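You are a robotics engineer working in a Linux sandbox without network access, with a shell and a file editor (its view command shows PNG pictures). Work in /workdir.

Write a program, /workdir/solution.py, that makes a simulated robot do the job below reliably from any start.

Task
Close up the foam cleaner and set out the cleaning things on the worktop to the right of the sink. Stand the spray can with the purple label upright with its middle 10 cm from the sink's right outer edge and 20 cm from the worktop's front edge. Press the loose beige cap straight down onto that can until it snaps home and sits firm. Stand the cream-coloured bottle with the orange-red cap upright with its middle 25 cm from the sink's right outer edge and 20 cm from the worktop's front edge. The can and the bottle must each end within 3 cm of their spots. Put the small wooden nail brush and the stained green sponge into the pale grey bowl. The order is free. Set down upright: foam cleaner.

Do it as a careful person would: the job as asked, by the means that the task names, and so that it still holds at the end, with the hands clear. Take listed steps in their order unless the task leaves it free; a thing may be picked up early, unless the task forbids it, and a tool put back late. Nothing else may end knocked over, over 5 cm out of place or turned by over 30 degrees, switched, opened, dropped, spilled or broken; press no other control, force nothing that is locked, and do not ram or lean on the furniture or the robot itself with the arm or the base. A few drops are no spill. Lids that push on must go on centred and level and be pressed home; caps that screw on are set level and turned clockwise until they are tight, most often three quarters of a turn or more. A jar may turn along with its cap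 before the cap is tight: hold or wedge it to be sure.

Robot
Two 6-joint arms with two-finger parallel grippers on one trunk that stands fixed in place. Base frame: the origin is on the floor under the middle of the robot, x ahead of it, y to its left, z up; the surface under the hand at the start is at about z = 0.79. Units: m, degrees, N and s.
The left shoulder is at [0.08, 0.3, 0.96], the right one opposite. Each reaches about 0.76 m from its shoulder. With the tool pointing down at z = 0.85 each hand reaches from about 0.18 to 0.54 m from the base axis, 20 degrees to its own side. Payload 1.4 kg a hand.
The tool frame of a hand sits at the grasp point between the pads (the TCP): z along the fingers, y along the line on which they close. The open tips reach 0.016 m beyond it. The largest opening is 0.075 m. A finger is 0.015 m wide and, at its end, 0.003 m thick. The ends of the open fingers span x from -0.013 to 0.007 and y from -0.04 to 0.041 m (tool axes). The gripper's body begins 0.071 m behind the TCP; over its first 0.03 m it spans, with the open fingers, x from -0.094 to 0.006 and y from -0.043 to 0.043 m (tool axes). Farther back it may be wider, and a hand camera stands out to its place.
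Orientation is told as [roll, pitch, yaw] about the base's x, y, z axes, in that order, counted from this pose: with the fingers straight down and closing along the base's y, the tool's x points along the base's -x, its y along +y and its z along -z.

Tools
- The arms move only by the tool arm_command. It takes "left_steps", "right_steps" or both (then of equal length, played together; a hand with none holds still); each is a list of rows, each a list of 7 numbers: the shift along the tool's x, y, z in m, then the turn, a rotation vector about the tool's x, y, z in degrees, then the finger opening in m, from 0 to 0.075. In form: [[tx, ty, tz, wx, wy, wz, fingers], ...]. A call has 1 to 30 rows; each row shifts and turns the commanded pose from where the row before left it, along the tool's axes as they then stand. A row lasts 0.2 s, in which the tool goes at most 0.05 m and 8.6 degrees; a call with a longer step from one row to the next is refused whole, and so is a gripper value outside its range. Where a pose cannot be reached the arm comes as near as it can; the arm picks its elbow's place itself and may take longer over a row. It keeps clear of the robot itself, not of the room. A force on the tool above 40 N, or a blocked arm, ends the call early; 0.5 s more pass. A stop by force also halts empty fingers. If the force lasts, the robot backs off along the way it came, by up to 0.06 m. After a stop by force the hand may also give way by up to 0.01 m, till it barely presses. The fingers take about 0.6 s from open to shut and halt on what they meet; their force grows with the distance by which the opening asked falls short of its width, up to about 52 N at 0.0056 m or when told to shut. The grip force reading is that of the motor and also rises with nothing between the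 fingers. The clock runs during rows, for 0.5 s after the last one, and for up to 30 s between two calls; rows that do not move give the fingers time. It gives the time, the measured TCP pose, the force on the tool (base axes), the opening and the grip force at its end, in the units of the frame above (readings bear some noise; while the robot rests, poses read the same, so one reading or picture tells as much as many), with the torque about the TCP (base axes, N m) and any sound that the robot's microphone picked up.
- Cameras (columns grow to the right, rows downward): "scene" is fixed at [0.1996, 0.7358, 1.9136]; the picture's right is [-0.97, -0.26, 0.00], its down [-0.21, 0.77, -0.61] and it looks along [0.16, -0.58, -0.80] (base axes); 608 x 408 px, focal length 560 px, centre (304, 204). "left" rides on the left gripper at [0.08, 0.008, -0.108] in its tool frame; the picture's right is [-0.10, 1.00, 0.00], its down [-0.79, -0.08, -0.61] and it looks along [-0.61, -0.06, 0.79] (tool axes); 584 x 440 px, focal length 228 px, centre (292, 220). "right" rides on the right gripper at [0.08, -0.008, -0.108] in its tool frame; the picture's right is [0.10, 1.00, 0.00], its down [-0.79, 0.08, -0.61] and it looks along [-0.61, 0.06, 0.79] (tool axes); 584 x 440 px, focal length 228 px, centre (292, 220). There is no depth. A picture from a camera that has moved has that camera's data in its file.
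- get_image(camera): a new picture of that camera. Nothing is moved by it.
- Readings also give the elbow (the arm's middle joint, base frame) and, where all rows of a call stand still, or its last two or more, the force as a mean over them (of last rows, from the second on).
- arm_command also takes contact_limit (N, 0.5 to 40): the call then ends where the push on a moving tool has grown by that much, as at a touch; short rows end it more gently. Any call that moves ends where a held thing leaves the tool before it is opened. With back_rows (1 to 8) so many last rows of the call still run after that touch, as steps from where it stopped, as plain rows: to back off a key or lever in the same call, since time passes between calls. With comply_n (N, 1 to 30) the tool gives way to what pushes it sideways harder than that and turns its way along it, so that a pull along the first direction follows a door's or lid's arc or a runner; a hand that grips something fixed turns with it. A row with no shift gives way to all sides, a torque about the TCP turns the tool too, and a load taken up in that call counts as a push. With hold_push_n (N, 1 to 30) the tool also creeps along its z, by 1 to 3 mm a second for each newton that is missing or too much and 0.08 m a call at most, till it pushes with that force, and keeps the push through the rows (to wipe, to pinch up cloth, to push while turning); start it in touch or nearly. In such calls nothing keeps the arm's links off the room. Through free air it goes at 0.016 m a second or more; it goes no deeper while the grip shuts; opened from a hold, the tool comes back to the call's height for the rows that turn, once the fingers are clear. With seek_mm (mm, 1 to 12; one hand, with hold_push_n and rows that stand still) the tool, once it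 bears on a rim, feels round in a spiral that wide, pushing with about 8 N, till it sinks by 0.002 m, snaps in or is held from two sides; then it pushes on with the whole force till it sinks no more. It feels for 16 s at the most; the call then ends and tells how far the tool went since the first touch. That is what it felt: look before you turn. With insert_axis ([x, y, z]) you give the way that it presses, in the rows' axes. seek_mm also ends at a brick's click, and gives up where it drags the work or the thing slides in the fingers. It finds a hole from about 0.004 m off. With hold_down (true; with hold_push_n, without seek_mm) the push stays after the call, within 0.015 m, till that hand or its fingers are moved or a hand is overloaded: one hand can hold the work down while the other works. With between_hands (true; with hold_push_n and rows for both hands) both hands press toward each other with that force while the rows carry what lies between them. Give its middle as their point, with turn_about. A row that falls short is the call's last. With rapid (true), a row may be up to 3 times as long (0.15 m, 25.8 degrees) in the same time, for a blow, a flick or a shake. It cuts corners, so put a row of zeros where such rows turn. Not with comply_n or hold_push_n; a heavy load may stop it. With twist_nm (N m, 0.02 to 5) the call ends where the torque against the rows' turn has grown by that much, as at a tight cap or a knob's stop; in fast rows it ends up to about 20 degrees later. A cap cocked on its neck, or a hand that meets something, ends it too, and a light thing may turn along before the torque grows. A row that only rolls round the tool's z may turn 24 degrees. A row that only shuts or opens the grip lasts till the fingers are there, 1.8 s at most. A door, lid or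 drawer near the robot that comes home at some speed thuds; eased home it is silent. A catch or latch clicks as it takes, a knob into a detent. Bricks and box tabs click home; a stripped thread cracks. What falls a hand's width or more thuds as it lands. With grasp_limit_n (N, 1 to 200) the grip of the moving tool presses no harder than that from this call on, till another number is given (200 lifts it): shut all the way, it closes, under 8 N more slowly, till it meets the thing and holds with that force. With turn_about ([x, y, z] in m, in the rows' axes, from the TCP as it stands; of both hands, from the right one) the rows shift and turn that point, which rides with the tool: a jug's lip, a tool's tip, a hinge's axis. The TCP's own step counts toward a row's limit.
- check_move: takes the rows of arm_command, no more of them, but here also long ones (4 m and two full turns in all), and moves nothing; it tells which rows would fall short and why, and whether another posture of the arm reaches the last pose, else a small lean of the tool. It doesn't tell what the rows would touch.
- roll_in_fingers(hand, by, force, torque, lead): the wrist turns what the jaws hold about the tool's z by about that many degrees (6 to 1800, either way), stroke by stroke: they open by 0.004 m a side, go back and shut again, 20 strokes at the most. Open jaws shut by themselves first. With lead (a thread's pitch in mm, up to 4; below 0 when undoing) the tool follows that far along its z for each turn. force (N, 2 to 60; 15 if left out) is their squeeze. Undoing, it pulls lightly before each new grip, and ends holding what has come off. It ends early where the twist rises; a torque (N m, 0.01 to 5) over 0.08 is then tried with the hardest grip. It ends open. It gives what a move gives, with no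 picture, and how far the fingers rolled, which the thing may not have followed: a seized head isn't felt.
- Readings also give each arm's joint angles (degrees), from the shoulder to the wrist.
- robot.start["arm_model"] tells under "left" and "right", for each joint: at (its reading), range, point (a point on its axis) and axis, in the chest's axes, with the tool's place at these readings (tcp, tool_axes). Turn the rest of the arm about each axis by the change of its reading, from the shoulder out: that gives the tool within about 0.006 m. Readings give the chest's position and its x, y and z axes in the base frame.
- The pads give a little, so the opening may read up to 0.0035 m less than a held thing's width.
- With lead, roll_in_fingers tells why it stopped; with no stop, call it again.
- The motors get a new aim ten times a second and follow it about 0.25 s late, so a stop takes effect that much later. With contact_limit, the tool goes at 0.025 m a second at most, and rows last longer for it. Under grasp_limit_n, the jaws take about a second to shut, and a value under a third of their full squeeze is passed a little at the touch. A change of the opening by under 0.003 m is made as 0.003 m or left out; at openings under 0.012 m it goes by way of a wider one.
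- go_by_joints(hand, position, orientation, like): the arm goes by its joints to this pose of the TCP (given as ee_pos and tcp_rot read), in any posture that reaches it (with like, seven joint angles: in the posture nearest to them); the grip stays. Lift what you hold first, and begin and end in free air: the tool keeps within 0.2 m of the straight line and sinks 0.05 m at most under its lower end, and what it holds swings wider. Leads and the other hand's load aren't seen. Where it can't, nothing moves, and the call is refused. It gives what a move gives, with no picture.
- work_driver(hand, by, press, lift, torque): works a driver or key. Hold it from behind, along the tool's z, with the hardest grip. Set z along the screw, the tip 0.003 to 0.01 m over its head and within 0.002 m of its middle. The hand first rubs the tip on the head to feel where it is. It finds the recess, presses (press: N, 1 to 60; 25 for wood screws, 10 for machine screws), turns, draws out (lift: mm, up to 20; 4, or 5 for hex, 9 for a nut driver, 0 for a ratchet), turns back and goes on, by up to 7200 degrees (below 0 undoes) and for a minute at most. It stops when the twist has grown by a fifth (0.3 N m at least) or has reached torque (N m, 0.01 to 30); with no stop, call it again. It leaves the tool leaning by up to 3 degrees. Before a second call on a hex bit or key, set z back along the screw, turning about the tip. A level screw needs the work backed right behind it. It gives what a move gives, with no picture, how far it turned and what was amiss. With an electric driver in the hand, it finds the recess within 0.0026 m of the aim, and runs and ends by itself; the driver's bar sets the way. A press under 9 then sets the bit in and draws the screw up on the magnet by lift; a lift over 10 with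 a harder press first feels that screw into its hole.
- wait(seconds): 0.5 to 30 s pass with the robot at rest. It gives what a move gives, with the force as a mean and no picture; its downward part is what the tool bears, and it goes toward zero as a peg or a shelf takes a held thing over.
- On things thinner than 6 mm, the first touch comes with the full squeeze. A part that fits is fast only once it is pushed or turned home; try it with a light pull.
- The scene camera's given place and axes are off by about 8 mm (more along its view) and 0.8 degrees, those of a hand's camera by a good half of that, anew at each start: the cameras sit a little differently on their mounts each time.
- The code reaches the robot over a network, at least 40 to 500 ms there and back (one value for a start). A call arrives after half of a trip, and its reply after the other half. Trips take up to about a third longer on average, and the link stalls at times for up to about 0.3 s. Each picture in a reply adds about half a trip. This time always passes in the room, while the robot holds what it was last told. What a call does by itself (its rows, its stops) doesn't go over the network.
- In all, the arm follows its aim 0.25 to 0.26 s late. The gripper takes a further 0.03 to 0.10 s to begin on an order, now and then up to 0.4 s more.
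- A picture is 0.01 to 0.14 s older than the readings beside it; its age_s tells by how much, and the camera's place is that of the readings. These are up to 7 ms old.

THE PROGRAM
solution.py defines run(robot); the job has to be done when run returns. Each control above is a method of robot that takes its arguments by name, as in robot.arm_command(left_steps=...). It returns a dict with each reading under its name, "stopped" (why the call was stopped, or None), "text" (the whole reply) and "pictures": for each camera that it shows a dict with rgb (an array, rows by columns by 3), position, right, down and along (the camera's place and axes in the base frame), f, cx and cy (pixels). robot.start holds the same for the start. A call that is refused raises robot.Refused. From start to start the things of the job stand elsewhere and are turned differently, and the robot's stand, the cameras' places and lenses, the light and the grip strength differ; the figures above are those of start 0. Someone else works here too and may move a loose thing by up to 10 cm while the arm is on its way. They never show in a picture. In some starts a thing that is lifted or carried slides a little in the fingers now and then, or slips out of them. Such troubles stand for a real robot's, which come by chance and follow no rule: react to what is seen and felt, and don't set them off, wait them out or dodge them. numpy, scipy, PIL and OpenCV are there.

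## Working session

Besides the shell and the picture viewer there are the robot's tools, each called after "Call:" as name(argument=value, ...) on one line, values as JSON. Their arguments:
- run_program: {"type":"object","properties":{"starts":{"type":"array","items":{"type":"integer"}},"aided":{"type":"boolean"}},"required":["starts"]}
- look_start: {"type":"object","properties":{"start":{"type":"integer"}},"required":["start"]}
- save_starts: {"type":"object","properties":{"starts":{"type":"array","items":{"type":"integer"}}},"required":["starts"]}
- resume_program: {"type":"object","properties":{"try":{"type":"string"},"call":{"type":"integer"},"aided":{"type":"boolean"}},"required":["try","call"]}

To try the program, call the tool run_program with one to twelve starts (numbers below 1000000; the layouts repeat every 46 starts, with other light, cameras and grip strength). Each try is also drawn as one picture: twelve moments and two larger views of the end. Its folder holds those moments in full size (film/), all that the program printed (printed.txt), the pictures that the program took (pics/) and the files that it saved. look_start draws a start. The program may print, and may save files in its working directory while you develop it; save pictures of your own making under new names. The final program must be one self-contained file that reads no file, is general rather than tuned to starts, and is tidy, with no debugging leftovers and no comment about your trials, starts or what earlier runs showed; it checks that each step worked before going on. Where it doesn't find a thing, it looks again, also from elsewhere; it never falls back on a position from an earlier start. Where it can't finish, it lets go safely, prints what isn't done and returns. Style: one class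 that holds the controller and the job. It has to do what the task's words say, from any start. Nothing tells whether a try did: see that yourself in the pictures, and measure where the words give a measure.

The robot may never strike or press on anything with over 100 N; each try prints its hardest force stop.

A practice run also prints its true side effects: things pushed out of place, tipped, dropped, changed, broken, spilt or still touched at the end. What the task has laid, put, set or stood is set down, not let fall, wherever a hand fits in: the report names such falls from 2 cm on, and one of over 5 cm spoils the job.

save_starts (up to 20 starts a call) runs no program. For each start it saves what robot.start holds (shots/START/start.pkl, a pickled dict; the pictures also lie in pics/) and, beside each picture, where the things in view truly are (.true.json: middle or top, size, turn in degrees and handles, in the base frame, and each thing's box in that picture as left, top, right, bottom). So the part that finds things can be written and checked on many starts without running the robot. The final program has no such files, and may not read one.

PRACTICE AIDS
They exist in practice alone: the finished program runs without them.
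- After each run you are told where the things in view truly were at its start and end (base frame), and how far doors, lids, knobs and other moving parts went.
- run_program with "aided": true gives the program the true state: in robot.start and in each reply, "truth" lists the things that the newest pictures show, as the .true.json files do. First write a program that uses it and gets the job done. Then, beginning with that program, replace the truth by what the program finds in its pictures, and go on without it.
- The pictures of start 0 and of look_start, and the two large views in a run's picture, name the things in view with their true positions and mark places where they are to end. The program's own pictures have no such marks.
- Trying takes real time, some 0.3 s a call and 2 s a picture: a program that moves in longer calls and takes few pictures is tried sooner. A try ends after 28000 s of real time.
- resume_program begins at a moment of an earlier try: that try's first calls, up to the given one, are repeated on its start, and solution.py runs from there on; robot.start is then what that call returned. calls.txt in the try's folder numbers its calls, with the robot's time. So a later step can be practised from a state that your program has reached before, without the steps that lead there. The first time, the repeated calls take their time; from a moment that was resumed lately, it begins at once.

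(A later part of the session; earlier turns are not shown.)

View /tmp/m.png

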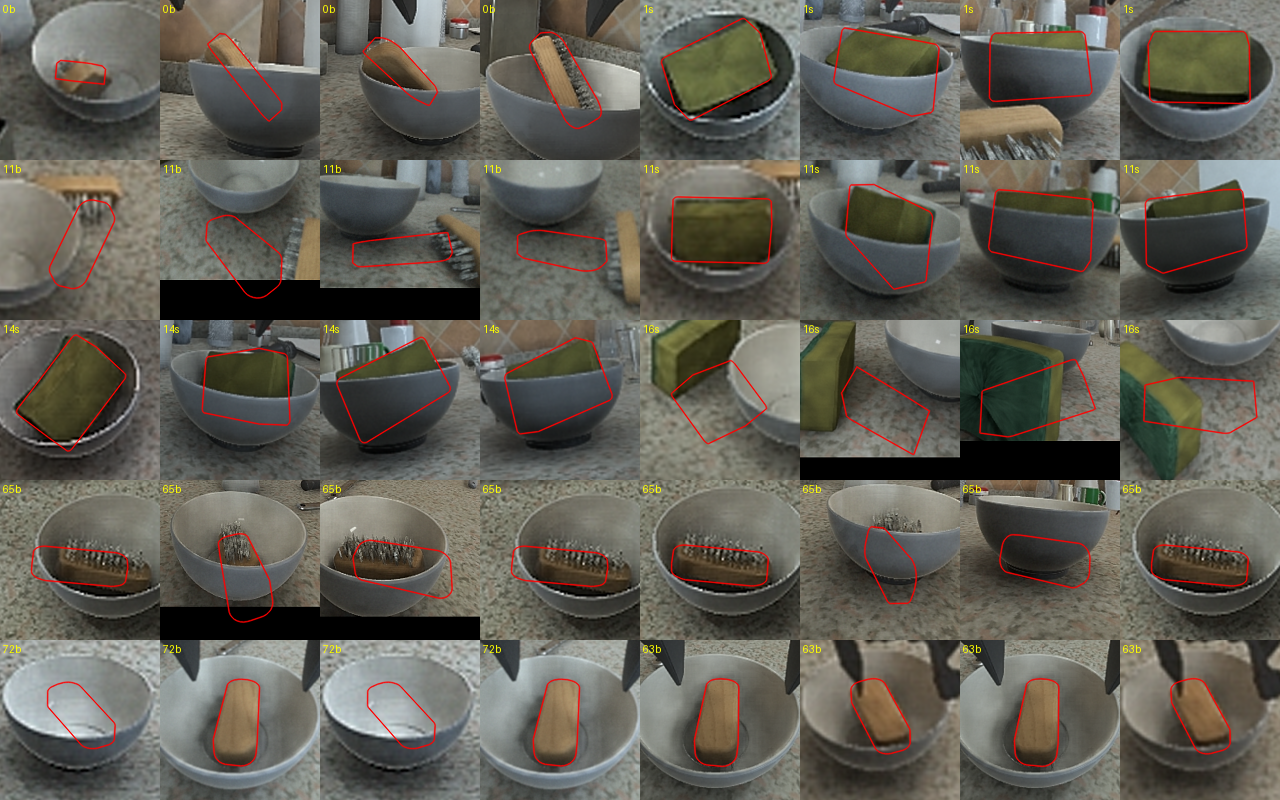

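```bash
cd /workdir; ls; ls dev dev/src* src 2>/dev/null; wc -l src/*.py
```

```text
dev
pics
runs
shots
solution.py
src
start0
dev:
ba.py
build.sh
devbase.py
ed.py
exp3.py
exp4.py
explore1.py
explore2.py
fake.py
fitkin.py
hook_scatter.py
kin.py
maps
meas.py
meas2.py
mont.py
offl.py
plog.py
prog.py
rec.py
show.py
src_v1
src_v2
sumup.sh
t_cal.py
t_col.py
t_drops.py
t_fallen.py
t_fallen2.py
t_gap.py
t_gl.py
t_h2.py
t_h3.py
t_held.py
t_held2.py
t_held3.py
t_holder.py
t_load.py
t_search.py
t_stick.py
t_there.py
t_way.py
tab.py
vis.py

dev/src_v1:
00_head.py
10_geom.py
15_shapes.py
16_kinds.py
20_class.py
30_calib.py
40_see.py
45_things.py
50_move.py
55_find.py
60_hand.py
70_job.py
90_run.py

dev/src_v2:
00_head.py
10_geom.py
15_shapes.py
16_kinds.py
20_class.py
30_calib.py
40_see.py
45_things.py
50_move.py
55_find.py
60_hand.py
70_job.py
90_run.py

src:
00_head.py
10_geom.py
15_shapes.py
16_kinds.py
20_class.py
30_calib.py
40_see.py
45_things.py
50_move.py
55_find.py
60_hand.py
70_job.py
90_run.py
   66 src/00_head.py
  221 src/10_geom.py
   30 src/15_shapes.py
  176 src/16_kinds.py
   47 src/20_class.py
  254 src/30_calib.py
   34 src/40_see.py
  169 src/45_things.py
  150 src/50_move.py
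  118 src/55_find.py
  213 src/60_hand.py
  201 src/70_job.py
    4 src/90_run.py
 1683 total
```

```bash
cd /workdir; cat src/00_head.py src/10_geom.py src/15_shapes.py
```

```text
"""Close the foam cleaner and set out the cleaning things beside the sink.

The arms' readings are off by degrees, so the program first matches the grain of the
worktop and the wall between its pictures and works out each arm's true geometry from
that. Things are then found by colour and fitted by their outlines, and every move is
checked against what stands around. Lengths are in metres and angles in degrees.
"""
import collections
import contextlib
import itertools
from types import SimpleNamespace as Record

import cv2
import numpy as np
from scipy.spatial.transform import Rotation

TOP = 0.79
UP = np.array([0.0, 0.0, 1.0])
OPEN = 0.075
APPROACH = 0.08
BRUSHING = -0.002

# Where things are to stand, from the corner of the front edge and the sink's right edge.
SPOTS = {"can": np.array([0.20, -0.10]), "bottle": np.array([0.20, -0.25])}
ON_SPOT = 0.018
TRIES = 6

# The arms.
SIDE = {"left": 1.0, "right": -1.0}
UPPER_ARM, FOREARM, WRIST, SHOULDER, ELBOW_BEND = 0.264, 0.25225, 0.074, 0.02, 13.76
TOOL = np.array([0.044, 0.0, 0.1663])
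JOINT_RANGE = np.array([[-148, -88, ELBOW_BEND, -88, -88, -118], [148, 118, 175, 88, 88, 118]])
JOINT_GIVE = np.degrees(1 / np.array([80.0, 80.0, 80.0, 10.0, 10.0, 10.0]))
JOINT_LAG = np.array([0.2, 0.5, 0.4, 0.4, 0.28, 0.26])
# An arm that stands still under a greater load counts as blocked.
STANDING_LOAD = 3.7
UNREAD_GIVE = np.array([0.06, 0.1, 0.4])
POINTING_DOWN = np.diag([-1.0, 1.0, -1.0])
CAMERA_PLACE = {hand: np.array([0.08, 0.008 * side, -0.1076]) for hand, side in SIDE.items()}
CAMERA_AXES = {
    "left": Rotation.from_rotvec([-28.42, -31.36, 91.76], degrees=True).as_matrix(),
    "right": Rotation.from_rotvec([-30.56, -27.73, 81.10], degrees=True).as_matrix(),
}
# An arm's errors: joint zeros, shift and tilt of its base, unread give of three joints per
# N m, shift and turn of its camera.
ERROR_MEAN = np.r_[np.zeros(11), UNREAD_GIVE, np.zeros(6)]
ERROR_SPREAD = np.array([2.0] * 6 + [0.008] * 3 + [0.7] * 2 + [0.04, 0.08, 0.2]
                        + [0.004] * 3 + [0.35] * 3)
ARM_PLAY = np.array([0.0006] * 3 + [np.radians(0.15)] * 3)
SCENE_PLAY = np.array([0.008] * 3 + [np.radians(0.7)] * 3)

# Fitting outlines.
FIT_STEPS = 7
COLOUR_NOISE = np.array([0.02, 0.02, 0.07], np.float32)
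STEP_FILTER = np.array([[-0.15, -0.35, -0.5, 0, 0.5, 0.35, 0.15]], np.float32)
PLAIN_CONTRAST = 0.3
SURE = 0.85

# The first round of pictures: hand, place, heading, pitch and roll.
SURVEY = [
    ("left", (0.33, 0.30, 1.00), 0, 75, 0), ("right", (0.33, -0.30, 1.00), 0, 75, 0),
    ("left", (0.28, 0.24, 1.04), -45, 66, 10), ("right", (0.29, -0.42, 1.04), -20, 70, 0),
    ("left", (0.27, 0.16, 1.04), -30, 72, 25), ("right", (0.27, -0.18, 1.04), 25, 70, -25),
    ("left", (0.37, 0.14, 1.06), -32, 50, 0), ("right", (0.37, -0.14, 1.06), 32, 50, 0),
    ("left", (0.45, 0.17, 1.10), -5, 30, 0), ("right", (0.47, -0.19, 1.10), 5, 30, 0),
]


def turn(axis, degrees):
    """Rotation matrices about the x (0), y (1) or z (2) axis."""
    angle = np.radians(degrees)
    matrix = np.zeros(np.shape(angle) + (3, 3))
    a, b = (axis + 1) % 3, (axis + 2) % 3
    matrix[..., axis, axis] = 1
    matrix[..., a, a] = matrix[..., b, b] = np.cos(angle)
    matrix[..., b, a] = np.sin(angle)
    matrix[..., a, b] = -np.sin(angle)
    return matrix


def spin(vector):
    """Rotation matrices of rotation vectors in radians."""
    return Rotation.from_rotvec(vector).as_matrix()


def spin_of(matrix):
    return Rotation.from_matrix(matrix).as_rotvec()


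def aim(heading, pitch, roll=0.0):
    """Tool axes for fingers that point along a heading and by pitch below the level."""
    return turn(2, heading) @ turn(1, np.asarray(pitch) - 90.0) @ POINTING_DOWN @ turn(2, roll)


def arm_base(hand):
    return np.array([0.06, 0.3 * SIDE[hand], 0.96])


def forward(hand, q):
    """Tool axes and the places of shoulder, elbow, both wrist joints and the TCP."""
    axes = turn(2, q[..., 0])
    places = [arm_base(hand) + axes[..., 0] * SHOULDER]
    pitch = np.cumsum(q[..., 1:4], axis=-1)
    for k, (length, bend) in enumerate([(UPPER_ARM, 0), (FOREARM, ELBOW_BEND), (WRIST, 0)]):
        places.append(places[-1] + (axes @ turn(1, pitch[..., k] - bend))[..., 2] * length)
    axes = axes @ turn(1, pitch[..., 2]) @ turn(0, q[..., 4]) @ turn(2, q[..., 5])
    return axes, np.stack(places + [places[-1] + axes @ TOOL], axis=-2)


def inverse(hand, place, axes):
    """Joint angles for tool poses, and how much reach is left there."""
    wrist = place - axes @ TOOL - arm_base(hand)
    q1 = np.degrees(np.arctan2(wrist[..., 1], wrist[..., 0]))
    local = turn(2, -q1) @ axes
    q5 = -np.degrees(np.arcsin(np.clip(local[..., 1, 2], -1, 1)))
    pitch = (np.degrees(np.arctan2(local[..., 0, 2], local[..., 2, 2])) + 60) % 360 - 60
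    rest = turn(0, -q5) @ turn(1, -pitch) @ local
    q6 = np.degrees(np.arctan2(rest[..., 1, 0], rest[..., 0, 0]))
    out = np.hypot(wrist[..., 0], wrist[..., 1]) - SHOULDER - WRIST * np.sin(np.radians(pitch))
    up = wrist[..., 2] - WRIST * np.cos(np.radians(pitch))
    span = np.hypot(out, up)
    bend = np.arccos(np.clip(
        (span ** 2 - UPPER_ARM ** 2 - FOREARM ** 2) / (2 * UPPER_ARM * FOREARM), -1, 1))
    q2 = np.degrees(np.arctan2(out, up)
                    - np.arctan2(FOREARM * np.sin(bend), UPPER_ARM + FOREARM * np.cos(bend)))
    q3 = np.degrees(bend) + ELBOW_BEND
    return np.stack([q1, q2, q3, pitch - q2 - q3, q5, q6], axis=-1), UPPER_ARM + FOREARM - span


def sag(hand, q, error, load):
    """How far the three pitch joints give, unread, under the arm's own weight and a load."""
    axes, places = forward(hand, q)
    outward = turn(2, q[..., 0])[..., 0]
    out = np.einsum("...kj,...j->...k", places, outward)
    gripper = out[..., 3] + 0.06 * (axes[..., 2] * outward).sum(-1)
    middles = np.concatenate([(out[..., :3] + out[..., 1:4]) / 2, gripper[..., None]], axis=-1)
    weights = 9.81 * np.array([1.2, 1.0, 0.4, 0.9])
    return np.stack([error[11 + k] * (middles[..., k:] - out[..., k:k + 1]) @ weights[k:]
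                     + UNREAD_GIVE[k] * load * (out[..., 4] - out[..., k]) for k in range(3)], axis=-1)


def lift_per_newton(hand, q):
    """How far ahead of the joints their aims must lie to bear a newton at the TCP."""
    heights = forward(hand, q[..., None, :] + np.eye(7, 6) * 0.01)[1][..., 4, 2]
    return (heights[..., :6] - heights[..., 6:]) / np.radians(0.01) * JOINT_GIVE


def true_tool(hand, q, error, load=0.0):
    """Where the tool truly is when the joints read q."""
    angles = q + error[:6]
    angles[..., 1:4] += sag(hand, q, error, load)
    axes, places = forward(hand, angles)
    tilt, base = turn(0, error[9]) @ turn(1, error[10]), arm_base(hand)
    return base + error[6:9] + (places[..., 4, :] - base) @ tilt.T, tilt @ axes


def true_joints(hand, place, axes, error, load=0.0):
    """What the joints have to read for a true tool pose, and the leeway left to the arm."""
    tilt, base = turn(0, error[9]) @ turn(1, error[10]), arm_base(hand)
    angles, reach = inverse(hand, base + (place - base - error[6:9]) @ tilt, tilt.T @ axes)
    q = angles - error[:6]
    for _ in range(2):
        q[..., 1:4] = (angles - error[:6])[..., 1:4] - sag(hand, q, error, load)
    free = np.minimum(q - JOINT_RANGE[0], JOINT_RANGE[1] - q).min(axis=-1)
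    return q, np.minimum(reach, 0.002 * free)


def camera_mount(hand, error):
    return CAMERA_PLACE[hand] + error[14:17], spin(np.radians(error[17:20])) @ CAMERA_AXES[hand]


def true_camera(hand, q, error, load=0.0):
    place, axes = true_tool(hand, q, error, load)
    offset, mount = camera_mount(hand, error)
    return place + axes @ offset, axes @ mount


def pose_gap(pose, other):
    return np.concatenate([pose[0] - other[0], spin_of(pose[1] @ other[1].T)])


def project(view, points):
    """Pixels and depths of points in a view."""
    local = (points - view.place) @ view.axes
    depth = local[..., 2]
    return local[..., :2] / np.maximum(depth, 1e-3)[..., None] * view.f + view.centre, depth


def rays(view, pixels):
    flat = (pixels - view.centre) / view.f
    return np.concatenate([flat, np.ones(flat.shape[:-1] + (1,))], axis=-1) @ view.axes.T


def sheet(corner, across, down, width, height, cell):
    """A rectangle in space, divided into cells like a picture."""
    return Record(corner=np.array(corner, float), steps=np.array([across, down], float) * cell,
                  normal=np.cross(across, down).astype(float), cell=cell,
                  size=(round(width / cell), round(height / cell)))


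def rectify(view, image, plane, blend=cv2.INTER_LINEAR):
    """Throw one of a view's images onto a sheet."""
    local = view.axes.T @ np.column_stack([*plane.steps, plane.corner - view.place])
    lens = np.array([[view.f, 0, view.centre[0]], [0, view.f, view.centre[1]], [0, 0, 1]])
    flat = cv2.warpPerspective(image, lens @ local, plane.size, flags=blend | cv2.WARP_INVERSE_MAP)
    flat[local[2, 0] * np.arange(plane.size[0]) + local[2, 1] * np.arange(plane.size[1])[:, None]
         + local[2, 2] < 0.02] = 0
    return flat


def blur(image, sigma):
    return cv2.GaussianBlur(image, (0, 0), sigma)


def sample(image, pixels):
    """Bilinear values of an image at an array of pixels (rows by columns by 2)."""
    return cv2.remap(image, pixels.astype(np.float32), None, cv2.INTER_LINEAR)


def step_in(profile, width):
    """Where a profile rises most from one stretch of that width to the next."""
    rise = np.convolve(profile, np.repeat([1.0, -1.0], width), "valid")
    return rise.argmax() + width - 0.5


def better_half(values):
    return np.sort(values)[len(values) // 2:].mean()


def unit(vectors):
    return vectors / np.maximum(np.linalg.norm(vectors, axis=-1, keepdims=True), 1e-9)


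def heading_of(vector):
    return np.degrees(np.arctan2(vector[..., 1], vector[..., 0]))


def tilt_of(axes):
    return np.degrees(np.arccos(np.clip(axes[..., 2, 2], -1, 1)))


def compose(pose, inner):
    """The pose of something that is given in the frame of another pose."""
    return pose[0] + (pose[1] @ inner[0][..., None])[..., 0], pose[1] @ inner[1]


def invert(pose):
    return -(pose[1].mT @ pose[0][..., None])[..., 0], pose[1].mT


def backed(pose, back=0.0, up=0.0):
    """A tool pose drawn back along the fingers and raised."""
    return pose[0] - back * pose[1][..., 2] + up * UP, pose[1]


def route(start, goal, bends, share):
    """Poses at shares of the way from start to goal, bent by waves in place, heading and pitch."""
    waves = np.sin(np.pi * share[:, None] * np.arange(1, bends.shape[-2] + 1)) @ bends
    axes = spin(share[:, None] * spin_of(goal[1] @ start[1].T)) @ start[1]
    return (start[0] + share[:, None] * (goal[0] - start[0]) + waves[..., :3],
            turn(2, waves[..., 3]) @ axes @ turn(1, waves[..., 4]))


def eased(count):
    """Shares of a way that begin and end gently."""
    return (1 - np.cos(np.linspace(0, np.pi, count + 1)[1:])) / 2


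def strides(places, axes):
    """The effort of each step of a route, counting six millimetres for a degree."""
    cosine = ((axes[..., 1:, :, :] * axes[..., :-1, :, :]).sum(axis=(-1, -2)) - 1) / 2
    return np.hypot(np.linalg.norm(np.diff(places, axis=-2), axis=-1),
                    0.006 * np.degrees(np.arccos(np.clip(cosine, -1, 1))))


def distances(points, blocks):
    """Distance of points from the nearest of some upright blocks (see block)."""
    x, y, z = (points[..., k, None].astype(np.float32) for k in range(3))
    mx, my, low, high, length, width, corner, heading = blocks.T.astype(np.float32)
    cos, sin = np.cos(np.radians(heading)), np.sin(np.radians(heading))

    def outside(a, b):
        return np.sqrt(np.maximum(a, 0) ** 2 + np.maximum(b, 0) ** 2) + np.minimum(np.maximum(a, b), 0)

    flat = outside(np.abs((x - mx) * cos + (y - my) * sin) - (length / 2 - corner),
                   np.abs((y - my) * cos - (x - mx) * sin) - (width / 2 - corner)) - corner
    return outside(flat, np.maximum(low - z, z - high)).min(axis=-1)


def gripper_parts(opening):
    """Convex pieces of the gripper in the tool's axes, as its own camera sees them."""
    gap = opening / 2
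    finger = np.array([[0.003, gap, 0.017], [-0.008, gap, 0.017], [0.003, gap + 0.003, 0.017],
                       [0.007, gap, -0.06], [0.007, gap + 0.028, -0.055], [-0.05, gap, -0.045],
                       [-0.05, gap + 0.028, -0.055], [-0.09, gap, -0.07]])
    rail = np.array(list(itertools.product([-0.085, 0.007], [-0.055, 0.055], [-0.07, -0.08])))
    motor = np.array(list(itertools.product([-0.085, 0.0], [-0.04, 0.04], [-0.08, -0.12])))
    return finger, finger * [1, -1, 1], rail, motor


def hand_spheres(opening):
    """Spheres (x, y, z, radius) that cover the hand, in the tool's axes."""
    finger = np.array([[-0.003, 0.001, 0.012, 0.005], [-0.005, 0.003, -0.003, 0.007],
                       [-0.003, 0.007, -0.022, 0.01], [-0.02, 0.007, -0.024, 0.01],
                       [-0.006, 0.012, -0.042, 0.013], [-0.034, 0.012, -0.044, 0.013],
                       [-0.007, 0.016, -0.058, 0.014], [-0.04, 0.016, -0.06, 0.014],
                       [-0.072, 0.012, -0.062, 0.014]]) + [0, opening / 2, 0, 0]
    rail = [[x, y, -0.086, 0.02] for x in (-0.012, -0.044, -0.076) for y in (-0.026, 0, 0.026)]
    motor = [[-0.044, 0, -0.12, 0.038], [-0.044, 0, -0.165, 0.042]]
    camera = [[0.01, 0, -0.125, 0.01], [0.045, 0, -0.122, 0.01], [0.086, 0, -0.116, 0.024]]
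    return np.vstack([finger, finger * [1, -1, 1, 1], rail, motor, camera])


# Spheres along the arm: shares of the five joint places, and the radius.
ARM_SPHERES = np.array([[1 - t, t, 0, 0, 0, 0.045] for t in (0.25, 0.5, 0.75, 1)]
                       + [[0, 1 - t, t, 0, 0, 0.042] for t in (0.2, 0.4, 0.6, 0.8, 1)]
                       + [[0, 0, 0.5, 0.5, 0, 0.045]])
```

```bash
cd /workdir; cat src/16_kinds.py src/20_class.py src/40_see.py src/45_things.py
```

```text
def loop(height, length, width=None, corner=None, count=32):
    """Points round a level rectangle with rounded corners; a circle if only a length is given."""
    width = length if width is None else width
    corner = width / 2 if corner is None else corner
    angle = (np.arange(count) + 0.5) * 2 * np.pi / count
    way = np.column_stack([np.cos(angle), np.sin(angle)])
    flat = np.sign(way) * [length / 2 - corner, width / 2 - corner] + corner * way
    return np.column_stack([flat, np.full(count, height)])


def hull(*loops):
    return np.vstack(loops)


def block(low, high, length, width=None, corner=0.0, at=(0.0, 0.0), heading=0.0):
    """An upright block with rounded corners; a cylinder if only a length is given."""
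    if width is None:
        width, corner = length, length / 2
    return [*at, low, high, length, width, corner, heading]


def placed(blocks, place, heading):
    blocks = np.array(blocks)
    blocks[:, :2] = blocks[:, :2] @ turn(2, heading)[:2, :2].T + place[:2]
    return blocks + [0, 0, place[2], place[2], 0, 0, 0, heading]


# Colours as redness, blueness and brightness against the worktop, and their spread.
PURPLE = (0.38, 0.5, -0.6), (0.11, 0.16, 0.6)
ORANGE_RED = (0.53, -0.1, -0.42), (0.09, 0.08, 0.4)
BEIGE = (0.005, -0.082, 0.15), (0.022, 0.022, 0.3)
WOOD = (0.178, -0.24, 0.0), (0.035, 0.045, 0.4)
SHADED_WOOD = (0.16, -0.2, -0.3), (0.045, 0.055, 0.45)
OLIVE = (0.0, -0.46, -0.5), (0.05, 0.08, 0.5)
GREEN = (-0.43, -0.12, -0.65), (0.1, 0.09, 0.5)
PALE_GREY = (-0.023, 0.042, 0.24), (0.02, 0.022, 0.22)
DARK_BROWN = (0.2, -0.09, -1.0), (0.07, 0.08, 0.25)

CAP_SEAT = 0.13


def gripped(heights, pitches, width, force, weight, shifts=(0.0,), leans=(0,), along=None, at=(0, 0),
            rise=0.0, looks=(APPROACH, 0.035, 0.0), tracked=True):
    """The ways to grip a thing.

    Along is the fingers' heading on it, unless any will do. Rise is the share of the way in and
    out that goes straight down and up instead of along the fingers, and looks are the distances
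    on that way from which the thing shows well. A tracked thing also shows well in the fingers.
    """
    return Record(heights=heights, pitches=pitches, width=width, force=force, weight=weight, shifts=shifts,
                  leans=leans, along=along, at=np.r_[at, 0], rise=rise, looks=looks, tracked=tracked,
                  opening=np.clip(width + 0.02, 0.03, OPEN))


def drawn_off(grip, pose, distance):
    """A tool pose on the way to or from a grip."""
    return backed(pose, distance * (1 - grip.rise), distance * grip.rise)


def kind_of(colour, patch, radius, ring, contrast, outlines, blocks, bands=(), turns=(), span=0.9, grip=None):
    """A kind of thing, about the middle of its foot.

    It is found, up to span from the sink, by a patch of its colour and at the given turns on that
    patch (none if it is round), and fitted by the outlines of convex pieces and by bands on its
    near side, which show with the given contrast. The blocks are the room that it takes.
    """
    return Record(colour=colour, patch=patch, radius=radius, ring=ring, contrast=contrast, turns=turns,
                  span=span, outlines=outlines, bands=bands, blocks=blocks, grip=grip)


def rolled_over(kind, roll, colour, patch):
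    """A kind of block-shaped thing as it lies after it has fallen and rolled about its length."""
    _, _, _, height, length, width, *_ = kind.blocks[0]
    axes = turn(0, roll)
    place = -axes @ (height / 2 * UP)
    length, width, height = np.abs(axes) @ [length, width, height]
    grip = gripped((height - 0.011,), kind.grip.pitches, width, kind.grip.force, kind.grip.weight,
                   tracked=False, **LENGTHWISE)
    return kind_of(colour, patch, kind.radius, kind.ring, kind.contrast,
                   [place + height / 2 * UP + outline @ axes.T for outline in kind.outlines],
                   [block(0, height, length, width)], turns=(0, 180), grip=grip)


def thing_at(name, kind, place, axes):
    return Record(name=name, kind=kind, place=place, axes=axes)


LENGTHWISE = dict(shifts=(0.0, -0.012, 0.012, -0.024, 0.024), leans=(0, -10, 10, -20, 20), along=0)
KINDS = {
    "can": kind_of(
        PURPLE, patch=(0, 0, 0.112), radius=0.02, ring=0.06, contrast=0.4,
        outlines=[hull(loop(0.003, 0.062), loop(0.126, 0.062)),
                  hull(loop(0.126, 0.062), loop(0.15, 0.028)),
                  hull(loop(0.152, 0.015), loop(0.168, 0.015))],
        bands=[loop(0.016, 0.062), loop(0.098, 0.062)],
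        blocks=[block(0, 0.128, 0.062), block(0.128, 0.142, 0.05), block(0.142, 0.17, 0.028)],
        grip=gripped((0.09, 0.105), (45, 37, 30, 22, 15, 8), 0.062, 45, 3.2, shifts=(0.0, -0.008))),
    "capped can": kind_of(
        PURPLE, patch=(0, 0, 0.112), radius=0.02, ring=0.06, contrast=0.4,
        outlines=[hull(loop(0.003, 0.062), loop(CAP_SEAT + 0.0445, 0.061)), loop(CAP_SEAT + 0.0445, 0.06)],
        bands=[loop(0.016, 0.062), loop(0.098, 0.062), loop(0.126, 0.062)],
        blocks=[block(0, CAP_SEAT + 0.046, 0.062)],
        grip=gripped((0.09, 0.105), (37, 30, 22, 15), 0.062, 45, 3.3)),
    "cap": kind_of(
        BEIGE, patch=(0, 0, 0.042), radius=0.022, ring=0.04, contrast=0.28,
        outlines=[hull(loop(0, 0.061), loop(0.0445, 0.06)), loop(0.0445, 0.06)],
        blocks=[block(0, 0.046, 0.061)],
        grip=gripped((0.029,), (70, 62, 55, 48), 0.061, 3, 0.1)),
    "bottle": kind_of(
        ORANGE_RED, patch=(0, 0, 0.232), radius=0.01, ring=0.024, contrast=0.38, turns=range(0, 180, 30),
        outlines=[hull(loop(0.221, 0.031), loop(0.244, 0.031)),
                  hull(*(loop(z, 0.081) * [1, 0.62, 1] for z in (0, 0.06, 0.1, 0.14, 0.178)),
                       loop(0.215, 0.029))],
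        blocks=[block(0, 0.182, 0.08, 0.046, 0.022), block(0.182, 0.2, 0.066, 0.04, 0.019),
                block(0.2, 0.214, 0.044, 0.034, 0.017), block(0.214, 0.244, 0.031)],
        grip=gripped((0.228,), (30, 22, 15, 9, 3), 0.03, 45, 4.4)),
    "brush": kind_of(
        WOOD, patch=(0, 0, 0.03), radius=0.018, ring=0.03, contrast=0.41, turns=(0,),
        outlines=[hull(loop(0.016, 0.095, 0.036, 0.013), loop(0.031, 0.095, 0.036, 0.013),
                       loop(0.034, 0.089, 0.03, 0.013))],
        blocks=[block(0, 0.034, 0.095, 0.036, 0.012)],
        grip=gripped((0.026,), (80, 70, 60, 50), 0.036, 25, 0.4, **LENGTHWISE)),
    "sponge": kind_of(
        GREEN, patch=(0, 0, 0.031), radius=0.028, ring=0.05, contrast=0.42, turns=(0,),
        outlines=[hull(loop(0.001, 0.097, 0.061, 0.005), loop(0.031, 0.097, 0.061, 0.005))],
        blocks=[block(0, 0.034, 0.097, 0.061, 0.005)],
        grip=gripped((0.023,), (80, 70, 60, 50), 0.06, 10, 0.2, tracked=False, **LENGTHWISE)),
    "bowl": kind_of(
        PALE_GREY, patch=(0, 0, 0.066), radius=0.06, ring=0.136, contrast=0.32,
        outlines=[loop(0.068, 0.148),
                  hull(loop(0.068, 0.148), loop(0.04, 0.136), loop(0.02, 0.107), loop(0.004, 0.063))],
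        blocks=[block(0, 0.068, 0.15)]),
    "holder": kind_of(
        DARK_BROWN, patch=(0.068, 0, 0.2), radius=0.015, ring=0.024, contrast=0.4,
        turns=range(0, 360, 30), span=0.42,
        outlines=[hull(loop(0, 0.096, 0.076, 0.002), loop(0.15, 0.096, 0.076, 0.002)),
                  loop(0.15, 0.096, 0.076, 0.002)],
        blocks=[block(0, 0.105, 0.096, 0.076), block(0, 0.15, 0.048, 0.076, at=(0.024, 0)),
                block(0, 0.15, 0.002, 0.076, at=(-0.047, 0)), block(0, 0.15, 0.096, 0.002, at=(0, 0.037)),
                block(0, 0.15, 0.096, 0.002, at=(0, -0.037)), block(0.15, 0.19, 0.03, 0.056, at=(0.052, 0)),
                block(0.19, 0.228, 0.03, 0.056, at=(0.069, 0))],
        grip=gripped((0.139,), (42, 36, 30), 0.002, 45, 2.5, shifts=(0.0, 0.008), along=90, at=(-0.047, 0),
                     rise=0.65, looks=(APPROACH,), tracked=False)),
}
FALLEN = {
    "brush": [rolled_over(KINDS["brush"], 90, SHADED_WOOD, (0, -0.008, 0.026)),
              rolled_over(KINDS["brush"], 180, SHADED_WOOD, (0, 0, 0.008))],
    "sponge": [rolled_over(KINDS["sponge"], 90, OLIVE, (0, 0.005, 0.05)),
               rolled_over(KINDS["sponge"], 180, OLIVE, (0, 0, 0.03))],
}
# Where the foot of a thing in the bowl may be, and its slope.
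BOWL_RESTS = [((0, 0, 0.02), 0), ((0.02, 0, 0.028), 22), ((0.042, 0, 0.04), 45)]

# Room to keep out of, from the corner of the front edge and the sink's right edge: the wall
# with its kerb, the sink, the taps, and what is stored along the wall.
WORKTOP_DEPTH = 0.578
KEEP_OUT = [
    block(0, 1.2, 0.2, 3.0, at=(WORKTOP_DEPTH + 0.1, 0)),
    block(0, 0.11, 0.2, 3.0, at=(WORKTOP_DEPTH + 0.078, 0)),
    block(0, 0.075, 0.36, 0.5, at=(0.3, 0.31)),
    block(0, 0.4, 0.3, 0.18, at=(0.43, 0.39)),
    block(0, 0.08, 0.055, at=(0.508, 0.062)),
    block(0, 0.33, 0.024, at=(0.508, 0.062)),
    block(0.23, 0.335, 0.17, 0.026, 0.01, at=(0.44, 0.09), heading=157),
    block(0, 0.24, 0.02, at=(0.373, 0.119)),
    block(0, 0.2, 0.046, 0.08, 0.022, at=(0.527, -0.046)),
    block(0.2, 0.254, 0.034, at=(0.527, -0.046)),
    block(0, 0.37, 0.12, at=(0.503, -0.472)),
]
# Where to look, from that corner, for a thing that has not been seen.
HIDING_PLACES = [(0.5, -0.2, 0.1), (0.33, -0.12, 0.06), (0.12, -0.2, 0.04), (0.25, -0.5, 0.04), (0.5, -0.12, 0.12)]
ROBOT_BODY = np.array([block(0, 0.81, 0.32, 1.2)]
                      + [block(0, 1.1, 0.09, at=arm_base(hand)[:2]) for hand in SIDE])
EDGE_ROUNDING = np.array([0.003, -0.002, 0.0])


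class CleaningJob:
    """The controller of the two arms, and the job. What has not worked raises RuntimeError."""

    def __init__(self, robot):
        self.robot = robot
        self.reading = robot.start
        self.arms = {
            hand: Record(hand=hand, error=ERROR_MEAN, mean=ERROR_MEAN,
                         certainty=np.diag(ERROR_SPREAD ** -2), command=self.read_pose(hand),
                         lead=np.zeros(6), trim=np.zeros(6), load=0.0, opening=OPEN, held=None)
            for hand in SIDE}
        for arm in self.arms.values():
            arm.aims, arm.goal = self.joints(arm), self.pose(arm)
        self.planes = {"top": sheet([0.84, 0.5, TOP], [0, -1, 0], [-1, 0, 0], 1.3, 0.64, 0.002)}
        self.map, self.scene_pose, self.white, self.corner = [], None, {}, None
        self.kinds, self.things = dict(KINDS), {}
        self.in_bowl, self.holder_home, self.snapped, self.reviewed = {}, None, False, False
        self.random = np.random.default_rng(0)

    def note(self, *words):  #DEV
        text = " ".join(np.array2string(w, precision=1, suppress_small=True) if isinstance(w, np.ndarray)  #DEV
                        else "%.2f" % w if isinstance(w, float) else str(w) for w in words)  #DEV
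        if hasattr(self.robot, "note"): self.robot.note(text, self)  #DEV

    def read_pose(self, hand):
        axes = Rotation.from_euler("xyz", self.reading[hand + "_tcp_rot"], degrees=True).as_matrix()
        return np.array(self.reading[hand + "_ee_pos"], float), axes @ POINTING_DOWN

    def joints(self, arm):
        return inverse(arm.hand, *self.read_pose(arm.hand))[0]

    def pose(self, arm):
        """The true pose of an arm's tool."""
        return true_tool(arm.hand, self.joints(arm), arm.error, arm.load)

    def width(self, arm):
        return self.reading[arm.hand + "_grip_width"]

    def body(self, arm, q, opening):
        """Spheres that cover an arm and its hand."""
        joints = forward(arm.hand, q)[1]
        place, axes = true_tool(arm.hand, q, arm.error)
        hand = hand_spheres(opening)
        centres = ARM_SPHERES[:, :5] @ joints, place[..., None, :] + hand[:, :3] @ axes.mT
        return np.concatenate(centres, axis=-2), np.r_[ARM_SPHERES[:, 5], hand[:, 3]]

    # -------------------------------------------------------------------- seeing

    def find_white(self, views):
        """Take each camera's colour of the worktop as its neutral."""
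        patch = sheet([0.6, -0.05, TOP], [0, -1, 0], [-1, 0, 0], 0.55, 0.3, 0.005)
        for name in {view.name for view in views}:
            seen = [rectify(view, blur(view.rgb, 2), patch)[rectify(view, view.clear, patch) > 0]
                    for view in views if view.name == name]
            self.white[name] = np.median(self.log_colour(np.concatenate(seen)), axis=0)

    @staticmethod
    def log_colour(rgb):
        """Redness, blueness and brightness, as logarithms."""
        red, green, blue = np.moveaxis(np.log(rgb.astype(np.float32) + 6), -1, 0)
        return np.stack([red - green, blue - green, (red + green + blue) / 3], axis=-1)

    def colour(self, view):
        if not hasattr(view, "colour"):
            view.colour = self.log_colour(view.rgb) - self.white[view.name]
        return view.colour

    def find_edges(self, views):
        """Find the worktop's front edge and the sink's right outer edge."""
        plane = sheet([0.1, -0.5, TOP], [0, 1, 0], [1, 0, 0], 1.0, 0.6, 0.002)
        layers = np.ma.masked_array(
            [rectify(view, self.colour(view), plane) for view in views],
            [np.dstack([rectify(view, view.clear, plane) == 0] * 3) for view in views])
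        red, blue, bright = np.moveaxis(np.ma.median(layers, axis=0).filled(0), -1, 0)
        foreign = np.clip(np.hypot(red, blue) / 0.15 + np.maximum(-bright - 0.3, 0) / 0.4, 0, 1)
        front = step_in(-foreign.mean(axis=1), 8)
        rows = slice(int(front) + 65, int(front) + 130)
        side = step_in(np.clip(blue[rows] / 0.12, 0, 1).mean(axis=0), 25)
        self.corner = plane.corner + np.array([front, side, 0]) * plane.cell + EDGE_ROUNDING

    def likeness(self, view, colour):
        """How well each pixel of a view matches a colour, from 0 to 1."""
        if colour not in view.likeness:
            mean, spread = np.array(colour, np.float32)
            apart = (blur(self.colour(view), 0.8) - mean) / spread
            view.likeness[colour] = np.exp(-0.25 * (apart ** 2).sum(axis=-1))
        return view.likeness[colour]

    def tint(self, thing, views):
        """How well the better half of a thing's patch shows its colour in the better views."""
        kind = thing.kind
        patch = hull(loop(0, kind.ring), loop(0, 0.9 * kind.ring)) + kind.patch
        shares = []
        for view in views:
            pixels, depth = project(view, (thing.place + patch @ thing.axes.T)[None])
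            seen = sample(view.clear, pixels) * (depth > 0.03)
            if seen.sum() >= 12:
                shares.append(better_half(sample(self.likeness(view, kind.colour), pixels)[seen > 0]))
        return better_half(shares) if shares else 0.0

    def sightings(self, name, kind, views):
        """The likeliest poses of a thing on the worktop, going by its colour alone."""
        plane = sheet(self.corner + [0, -kind.span, kind.patch[2]], [1, 0, 0], [0, 1, 0],
                      WORKTOP_DEPTH, kind.span + 0.06, 0.003)
        seen = [rectify(view, view.clear.astype(np.float32), plane) for view in views]
        votes = sum(rectify(view, self.likeness(view, kind.colour), plane) * weight
                    for view, weight in zip(views, seen)) / (sum(seen) + 0.5)
        smooth = blur(votes, 0.6 * kind.radius / plane.cell)
        cells = np.moveaxis(np.mgrid[:votes.shape[0], :votes.shape[1]][::-1], 0, -1)
        for _ in range(4):
            _, peak, _, cell = cv2.minMaxLoc(smooth)
            apart = np.linalg.norm(cells - cell, axis=-1) * plane.cell
            blob = cells[(apart < 0.06) & (votes >= 0.7 * peak)]
            smooth[apart < kind.radius + 0.015] = 0
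            if peak > 0.06 and len(blob) > 2:
                long_way = heading_of(np.linalg.eigh(np.cov(blob.T))[1][:, 1])
                for axes in turn(2, long_way + np.array(kind.turns or [0])):
                    place = plane.corner + np.array(cell) @ plane.steps - axes @ kind.patch
                    yield thing_at(name, kind, place, axes)

    def edge_profiles(self, view, points, moves, origin, near_side):
        """Contrast across the outline of a convex piece, and how the moves shift that outline."""
        pixels, depth = project(view, points)
        near = (depth > 0.02) & (np.abs(pixels - view.centre).max(axis=1) < 3 * view.f)
        if near.sum() < 16:
            return None
        points, pixels, depth = points[near], pixels[near], depth[near]
        order = cv2.convexHull(pixels.astype(np.float32), returnPoints=False).ravel()
        order = np.r_[order, order[0]]
        along = np.r_[0, np.cumsum(np.linalg.norm(np.diff(pixels[order], axis=0), axis=1))]
        stations = np.arange(0.01, along[-1], max(4.0, along[-1] / 90))
        side = np.searchsorted(along, stations) - 1
        share = ((stations - along[side]) / np.diff(along)[side])[:, None]
        near, far = share / depth[order[side + 1], None], (1 - share) / depth[order[side], None]
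        spots = (points[order[side + 1]] * near + points[order[side]] * far) / (near + far)
        tangent = unit(pixels[order[side + 1]] - pixels[order[side]])
        normal, at = tangent[:, ::-1] * [1, -1], project(view, spots)[0]
        shifts = np.column_stack([
            ((project(view, spots + move[:3] + np.cross(move[3:], spots - origin))[0] - at)
             * normal).sum(axis=1) for move in moves])
        reach = int(min(np.abs(shifts).sum(axis=1).max() * FIT_STEPS, 70)) + 6
        line = at[:, None] + np.arange(-reach, reach + 1)[:, None] * normal[:, None]
        profile = sum(sample(self.colour(view), line + k * tangent[:, None])
                      for k in (-1.5, 0, 1.5)) / (3 * COLOUR_NOISE)
        step = np.linalg.norm(cv2.filter2D(profile, -1, STEP_FILTER), axis=-1)
        valid = cv2.erode(sample(view.clear, line), np.ones((1, 5), np.uint8))
        if near_side:
            valid[((spots - points.mean(axis=0)) * (view.place - spots)).sum(axis=1) < 0] = 0
        contrast = valid * (step / (step + 2) - PLAIN_CONTRAST)
        spread = max(0.4 * np.abs(shifts).mean(axis=0).max(), 0.1)
        return cv2.GaussianBlur(contrast, (0, 1), spread), valid, shifts

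    def fit(self, thing, views, moves):
        """Shift a thing by multiples of the given moves till its outlines lie on edges."""
        grid = np.array(list(itertools.product(range(-FIT_STEPS, FIT_STEPS + 1), repeat=len(moves))))
        score, weight, count = -0.001 * (grid ** 2).sum(axis=1), np.zeros(len(grid)), 0
        kind = thing.kind
        pieces = [(outline, False) for outline in kind.outlines] + [(band, True) for band in kind.bands]
        for view, (piece, near_side) in itertools.product(views, pieces):
            profiles = self.edge_profiles(view, thing.place + piece @ thing.axes.T, moves, thing.place, near_side)
            if profiles is not None:
                contrast, valid, shifts = profiles
                where = np.stack(np.broadcast_arrays(shifts @ grid.T + contrast.shape[1] // 2,
                                                     np.arange(len(shifts))[:, None]), axis=-1)
                score += sample(contrast, where).sum(axis=0)
                weight += sample(valid, where).sum(axis=0)
                count += len(shifts)
        best = score.argmax()
        move = grid[best] @ moves
        fitted = thing_at(thing.name, kind, thing.place + move[:3], spin(move[3:]) @ thing.axes)
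        fitted.support, fitted.contrast = score[best], score[best] / (weight[best] + 15)
        fitted.seen, fitted.tint = weight[best] / max(count, 1), self.tint(fitted, views)
        fitted.sureness = fitted.contrast / kind.contrast + 0.4 * fitted.tint
        return fitted

    def refine(self, thing, views, moves, steps):
        for step in steps:
            thing = self.fit(thing, views, moves * step)
        return thing

    def fit_standing(self, thing, views, steps=(0.0025, 0.001, 0.0004)):
        """Refine the pose of a thing that stands on a level surface."""
        moves = np.diag([1, 1, 0, 0, 0, 20.0])[[0, 1, 5] if thing.kind.turns else [0, 1]]
        return self.refine(thing, views, moves, steps)

    def fit_leaning(self, thing, views):
        """Refine the pose of a thing that may lie on or lean against another."""
        for step in (0.003, 0.002, 0.001, 0.0005):
            thing = self.fit(thing, views, step * np.eye(6)[:3])
            turns, foot = 20 * thing.axes.T, -thing.axes @ thing.kind.patch
            thing = self.fit(thing, views, step * np.hstack([np.cross(turns, foot), turns]))
        return thing

    def best_match(self, rough, views, leaning):
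        """The best of some roughly fitted poses of a thing, refined; None if none will do."""
        def merit(thing):
            return thing.support * thing.tint ** 0.5

        if not rough:
            return None
        rough = sorted(rough, key=merit, reverse=True)
        thing = self.fit_standing(rough[0], views)
        if leaning:
            tilted = max((self.fit_leaning(seed, views) for seed in rough[:8]), key=merit)
            self.note("flat", merit(thing), "leaning", merit(tilted))  #DEV
            thing = tilted if merit(tilted) > 1.15 * merit(thing) else thing
        self.note("search", thing.name, thing.place * 1000, heading_of(thing.axes[:, 0]), tilt_of(thing.axes), thing.kind.patch[2], thing.contrast, float(thing.tint), thing.sureness)  #DEV
        self.best = thing  #DEV
        return thing if thing.sureness > 0.95 and thing.tint > 0.3 else None

    def search(self, name, views, fallen=()):
        """A thing on the worktop right of the sink, upright or as one of the fallen kinds, or None."""
        others = self.things_blocks(skip=[name])
        rough = [self.fit_standing(seed, views, (0.004, 0.002))
                 for kind in [self.kinds[name], *fallen] for seed in self.sightings(name, kind, views)]
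        rough = [thing for thing in rough
                 if not len(others) or distances(thing.place + 0.02 * UP, others) > 0.008]
        if name == "cap" and "can" in self.things:
            rough.append(self.fit_standing(self.cap_on_can(), views, (0.001,)))
        return self.best_match(rough, views, bool(fallen))

    def past_bowl(self, view):
        """A view with the bowl's rim and near wall masked out."""
        shown = np.ones_like(view.clear)
        for points, value in ((hull(*KINDS["bowl"].outlines) * 1.04, 0), (loop(0.068, 0.142), 1)):
            pixels = project(view, self.things["bowl"].place + points)[0]
            cv2.fillConvexPoly(shown, cv2.convexHull(np.clip(pixels, -5000, 5000).astype(np.int32)), value)
        return Record(**{**vars(view), "clear": view.clear * shown})

    def search_bowl(self, name, views):
        """A thing that has fallen into the bowl, flat or against its wall, or None."""
        views, rough = [self.past_bowl(view) for view in views], []
        for kind, facing, (place, slope) in itertools.product(
                [KINDS[name], *FALLEN[name]], turn(2, np.arange(0, 360, 30)), BOWL_RESTS):
            seed = thing_at(name, kind, self.things["bowl"].place + facing @ place, facing @ turn(1, -slope))
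            rough.append(self.fit_standing(seed, views, (0.003, 0.0015)))
        return self.best_match([thing for thing in rough if self.over_bowl(thing)], views, True)

    def over_bowl(self, thing):
        return "bowl" in self.things and np.linalg.norm((thing.place - self.things["bowl"].place)[:2]) < 0.06

    def cap_on_can(self):
        return thing_at("cap", KINDS["cap"], self.things["can"].place + (CAP_SEAT + 0.003) * UP, np.eye(3))

    def things_blocks(self, skip):
        return np.vstack([np.zeros((0, 8))] + [
            placed(thing.kind.blocks, thing.place, heading_of(thing.axes[:, 0]))
            for name, thing in self.things.items() if name not in skip])
```

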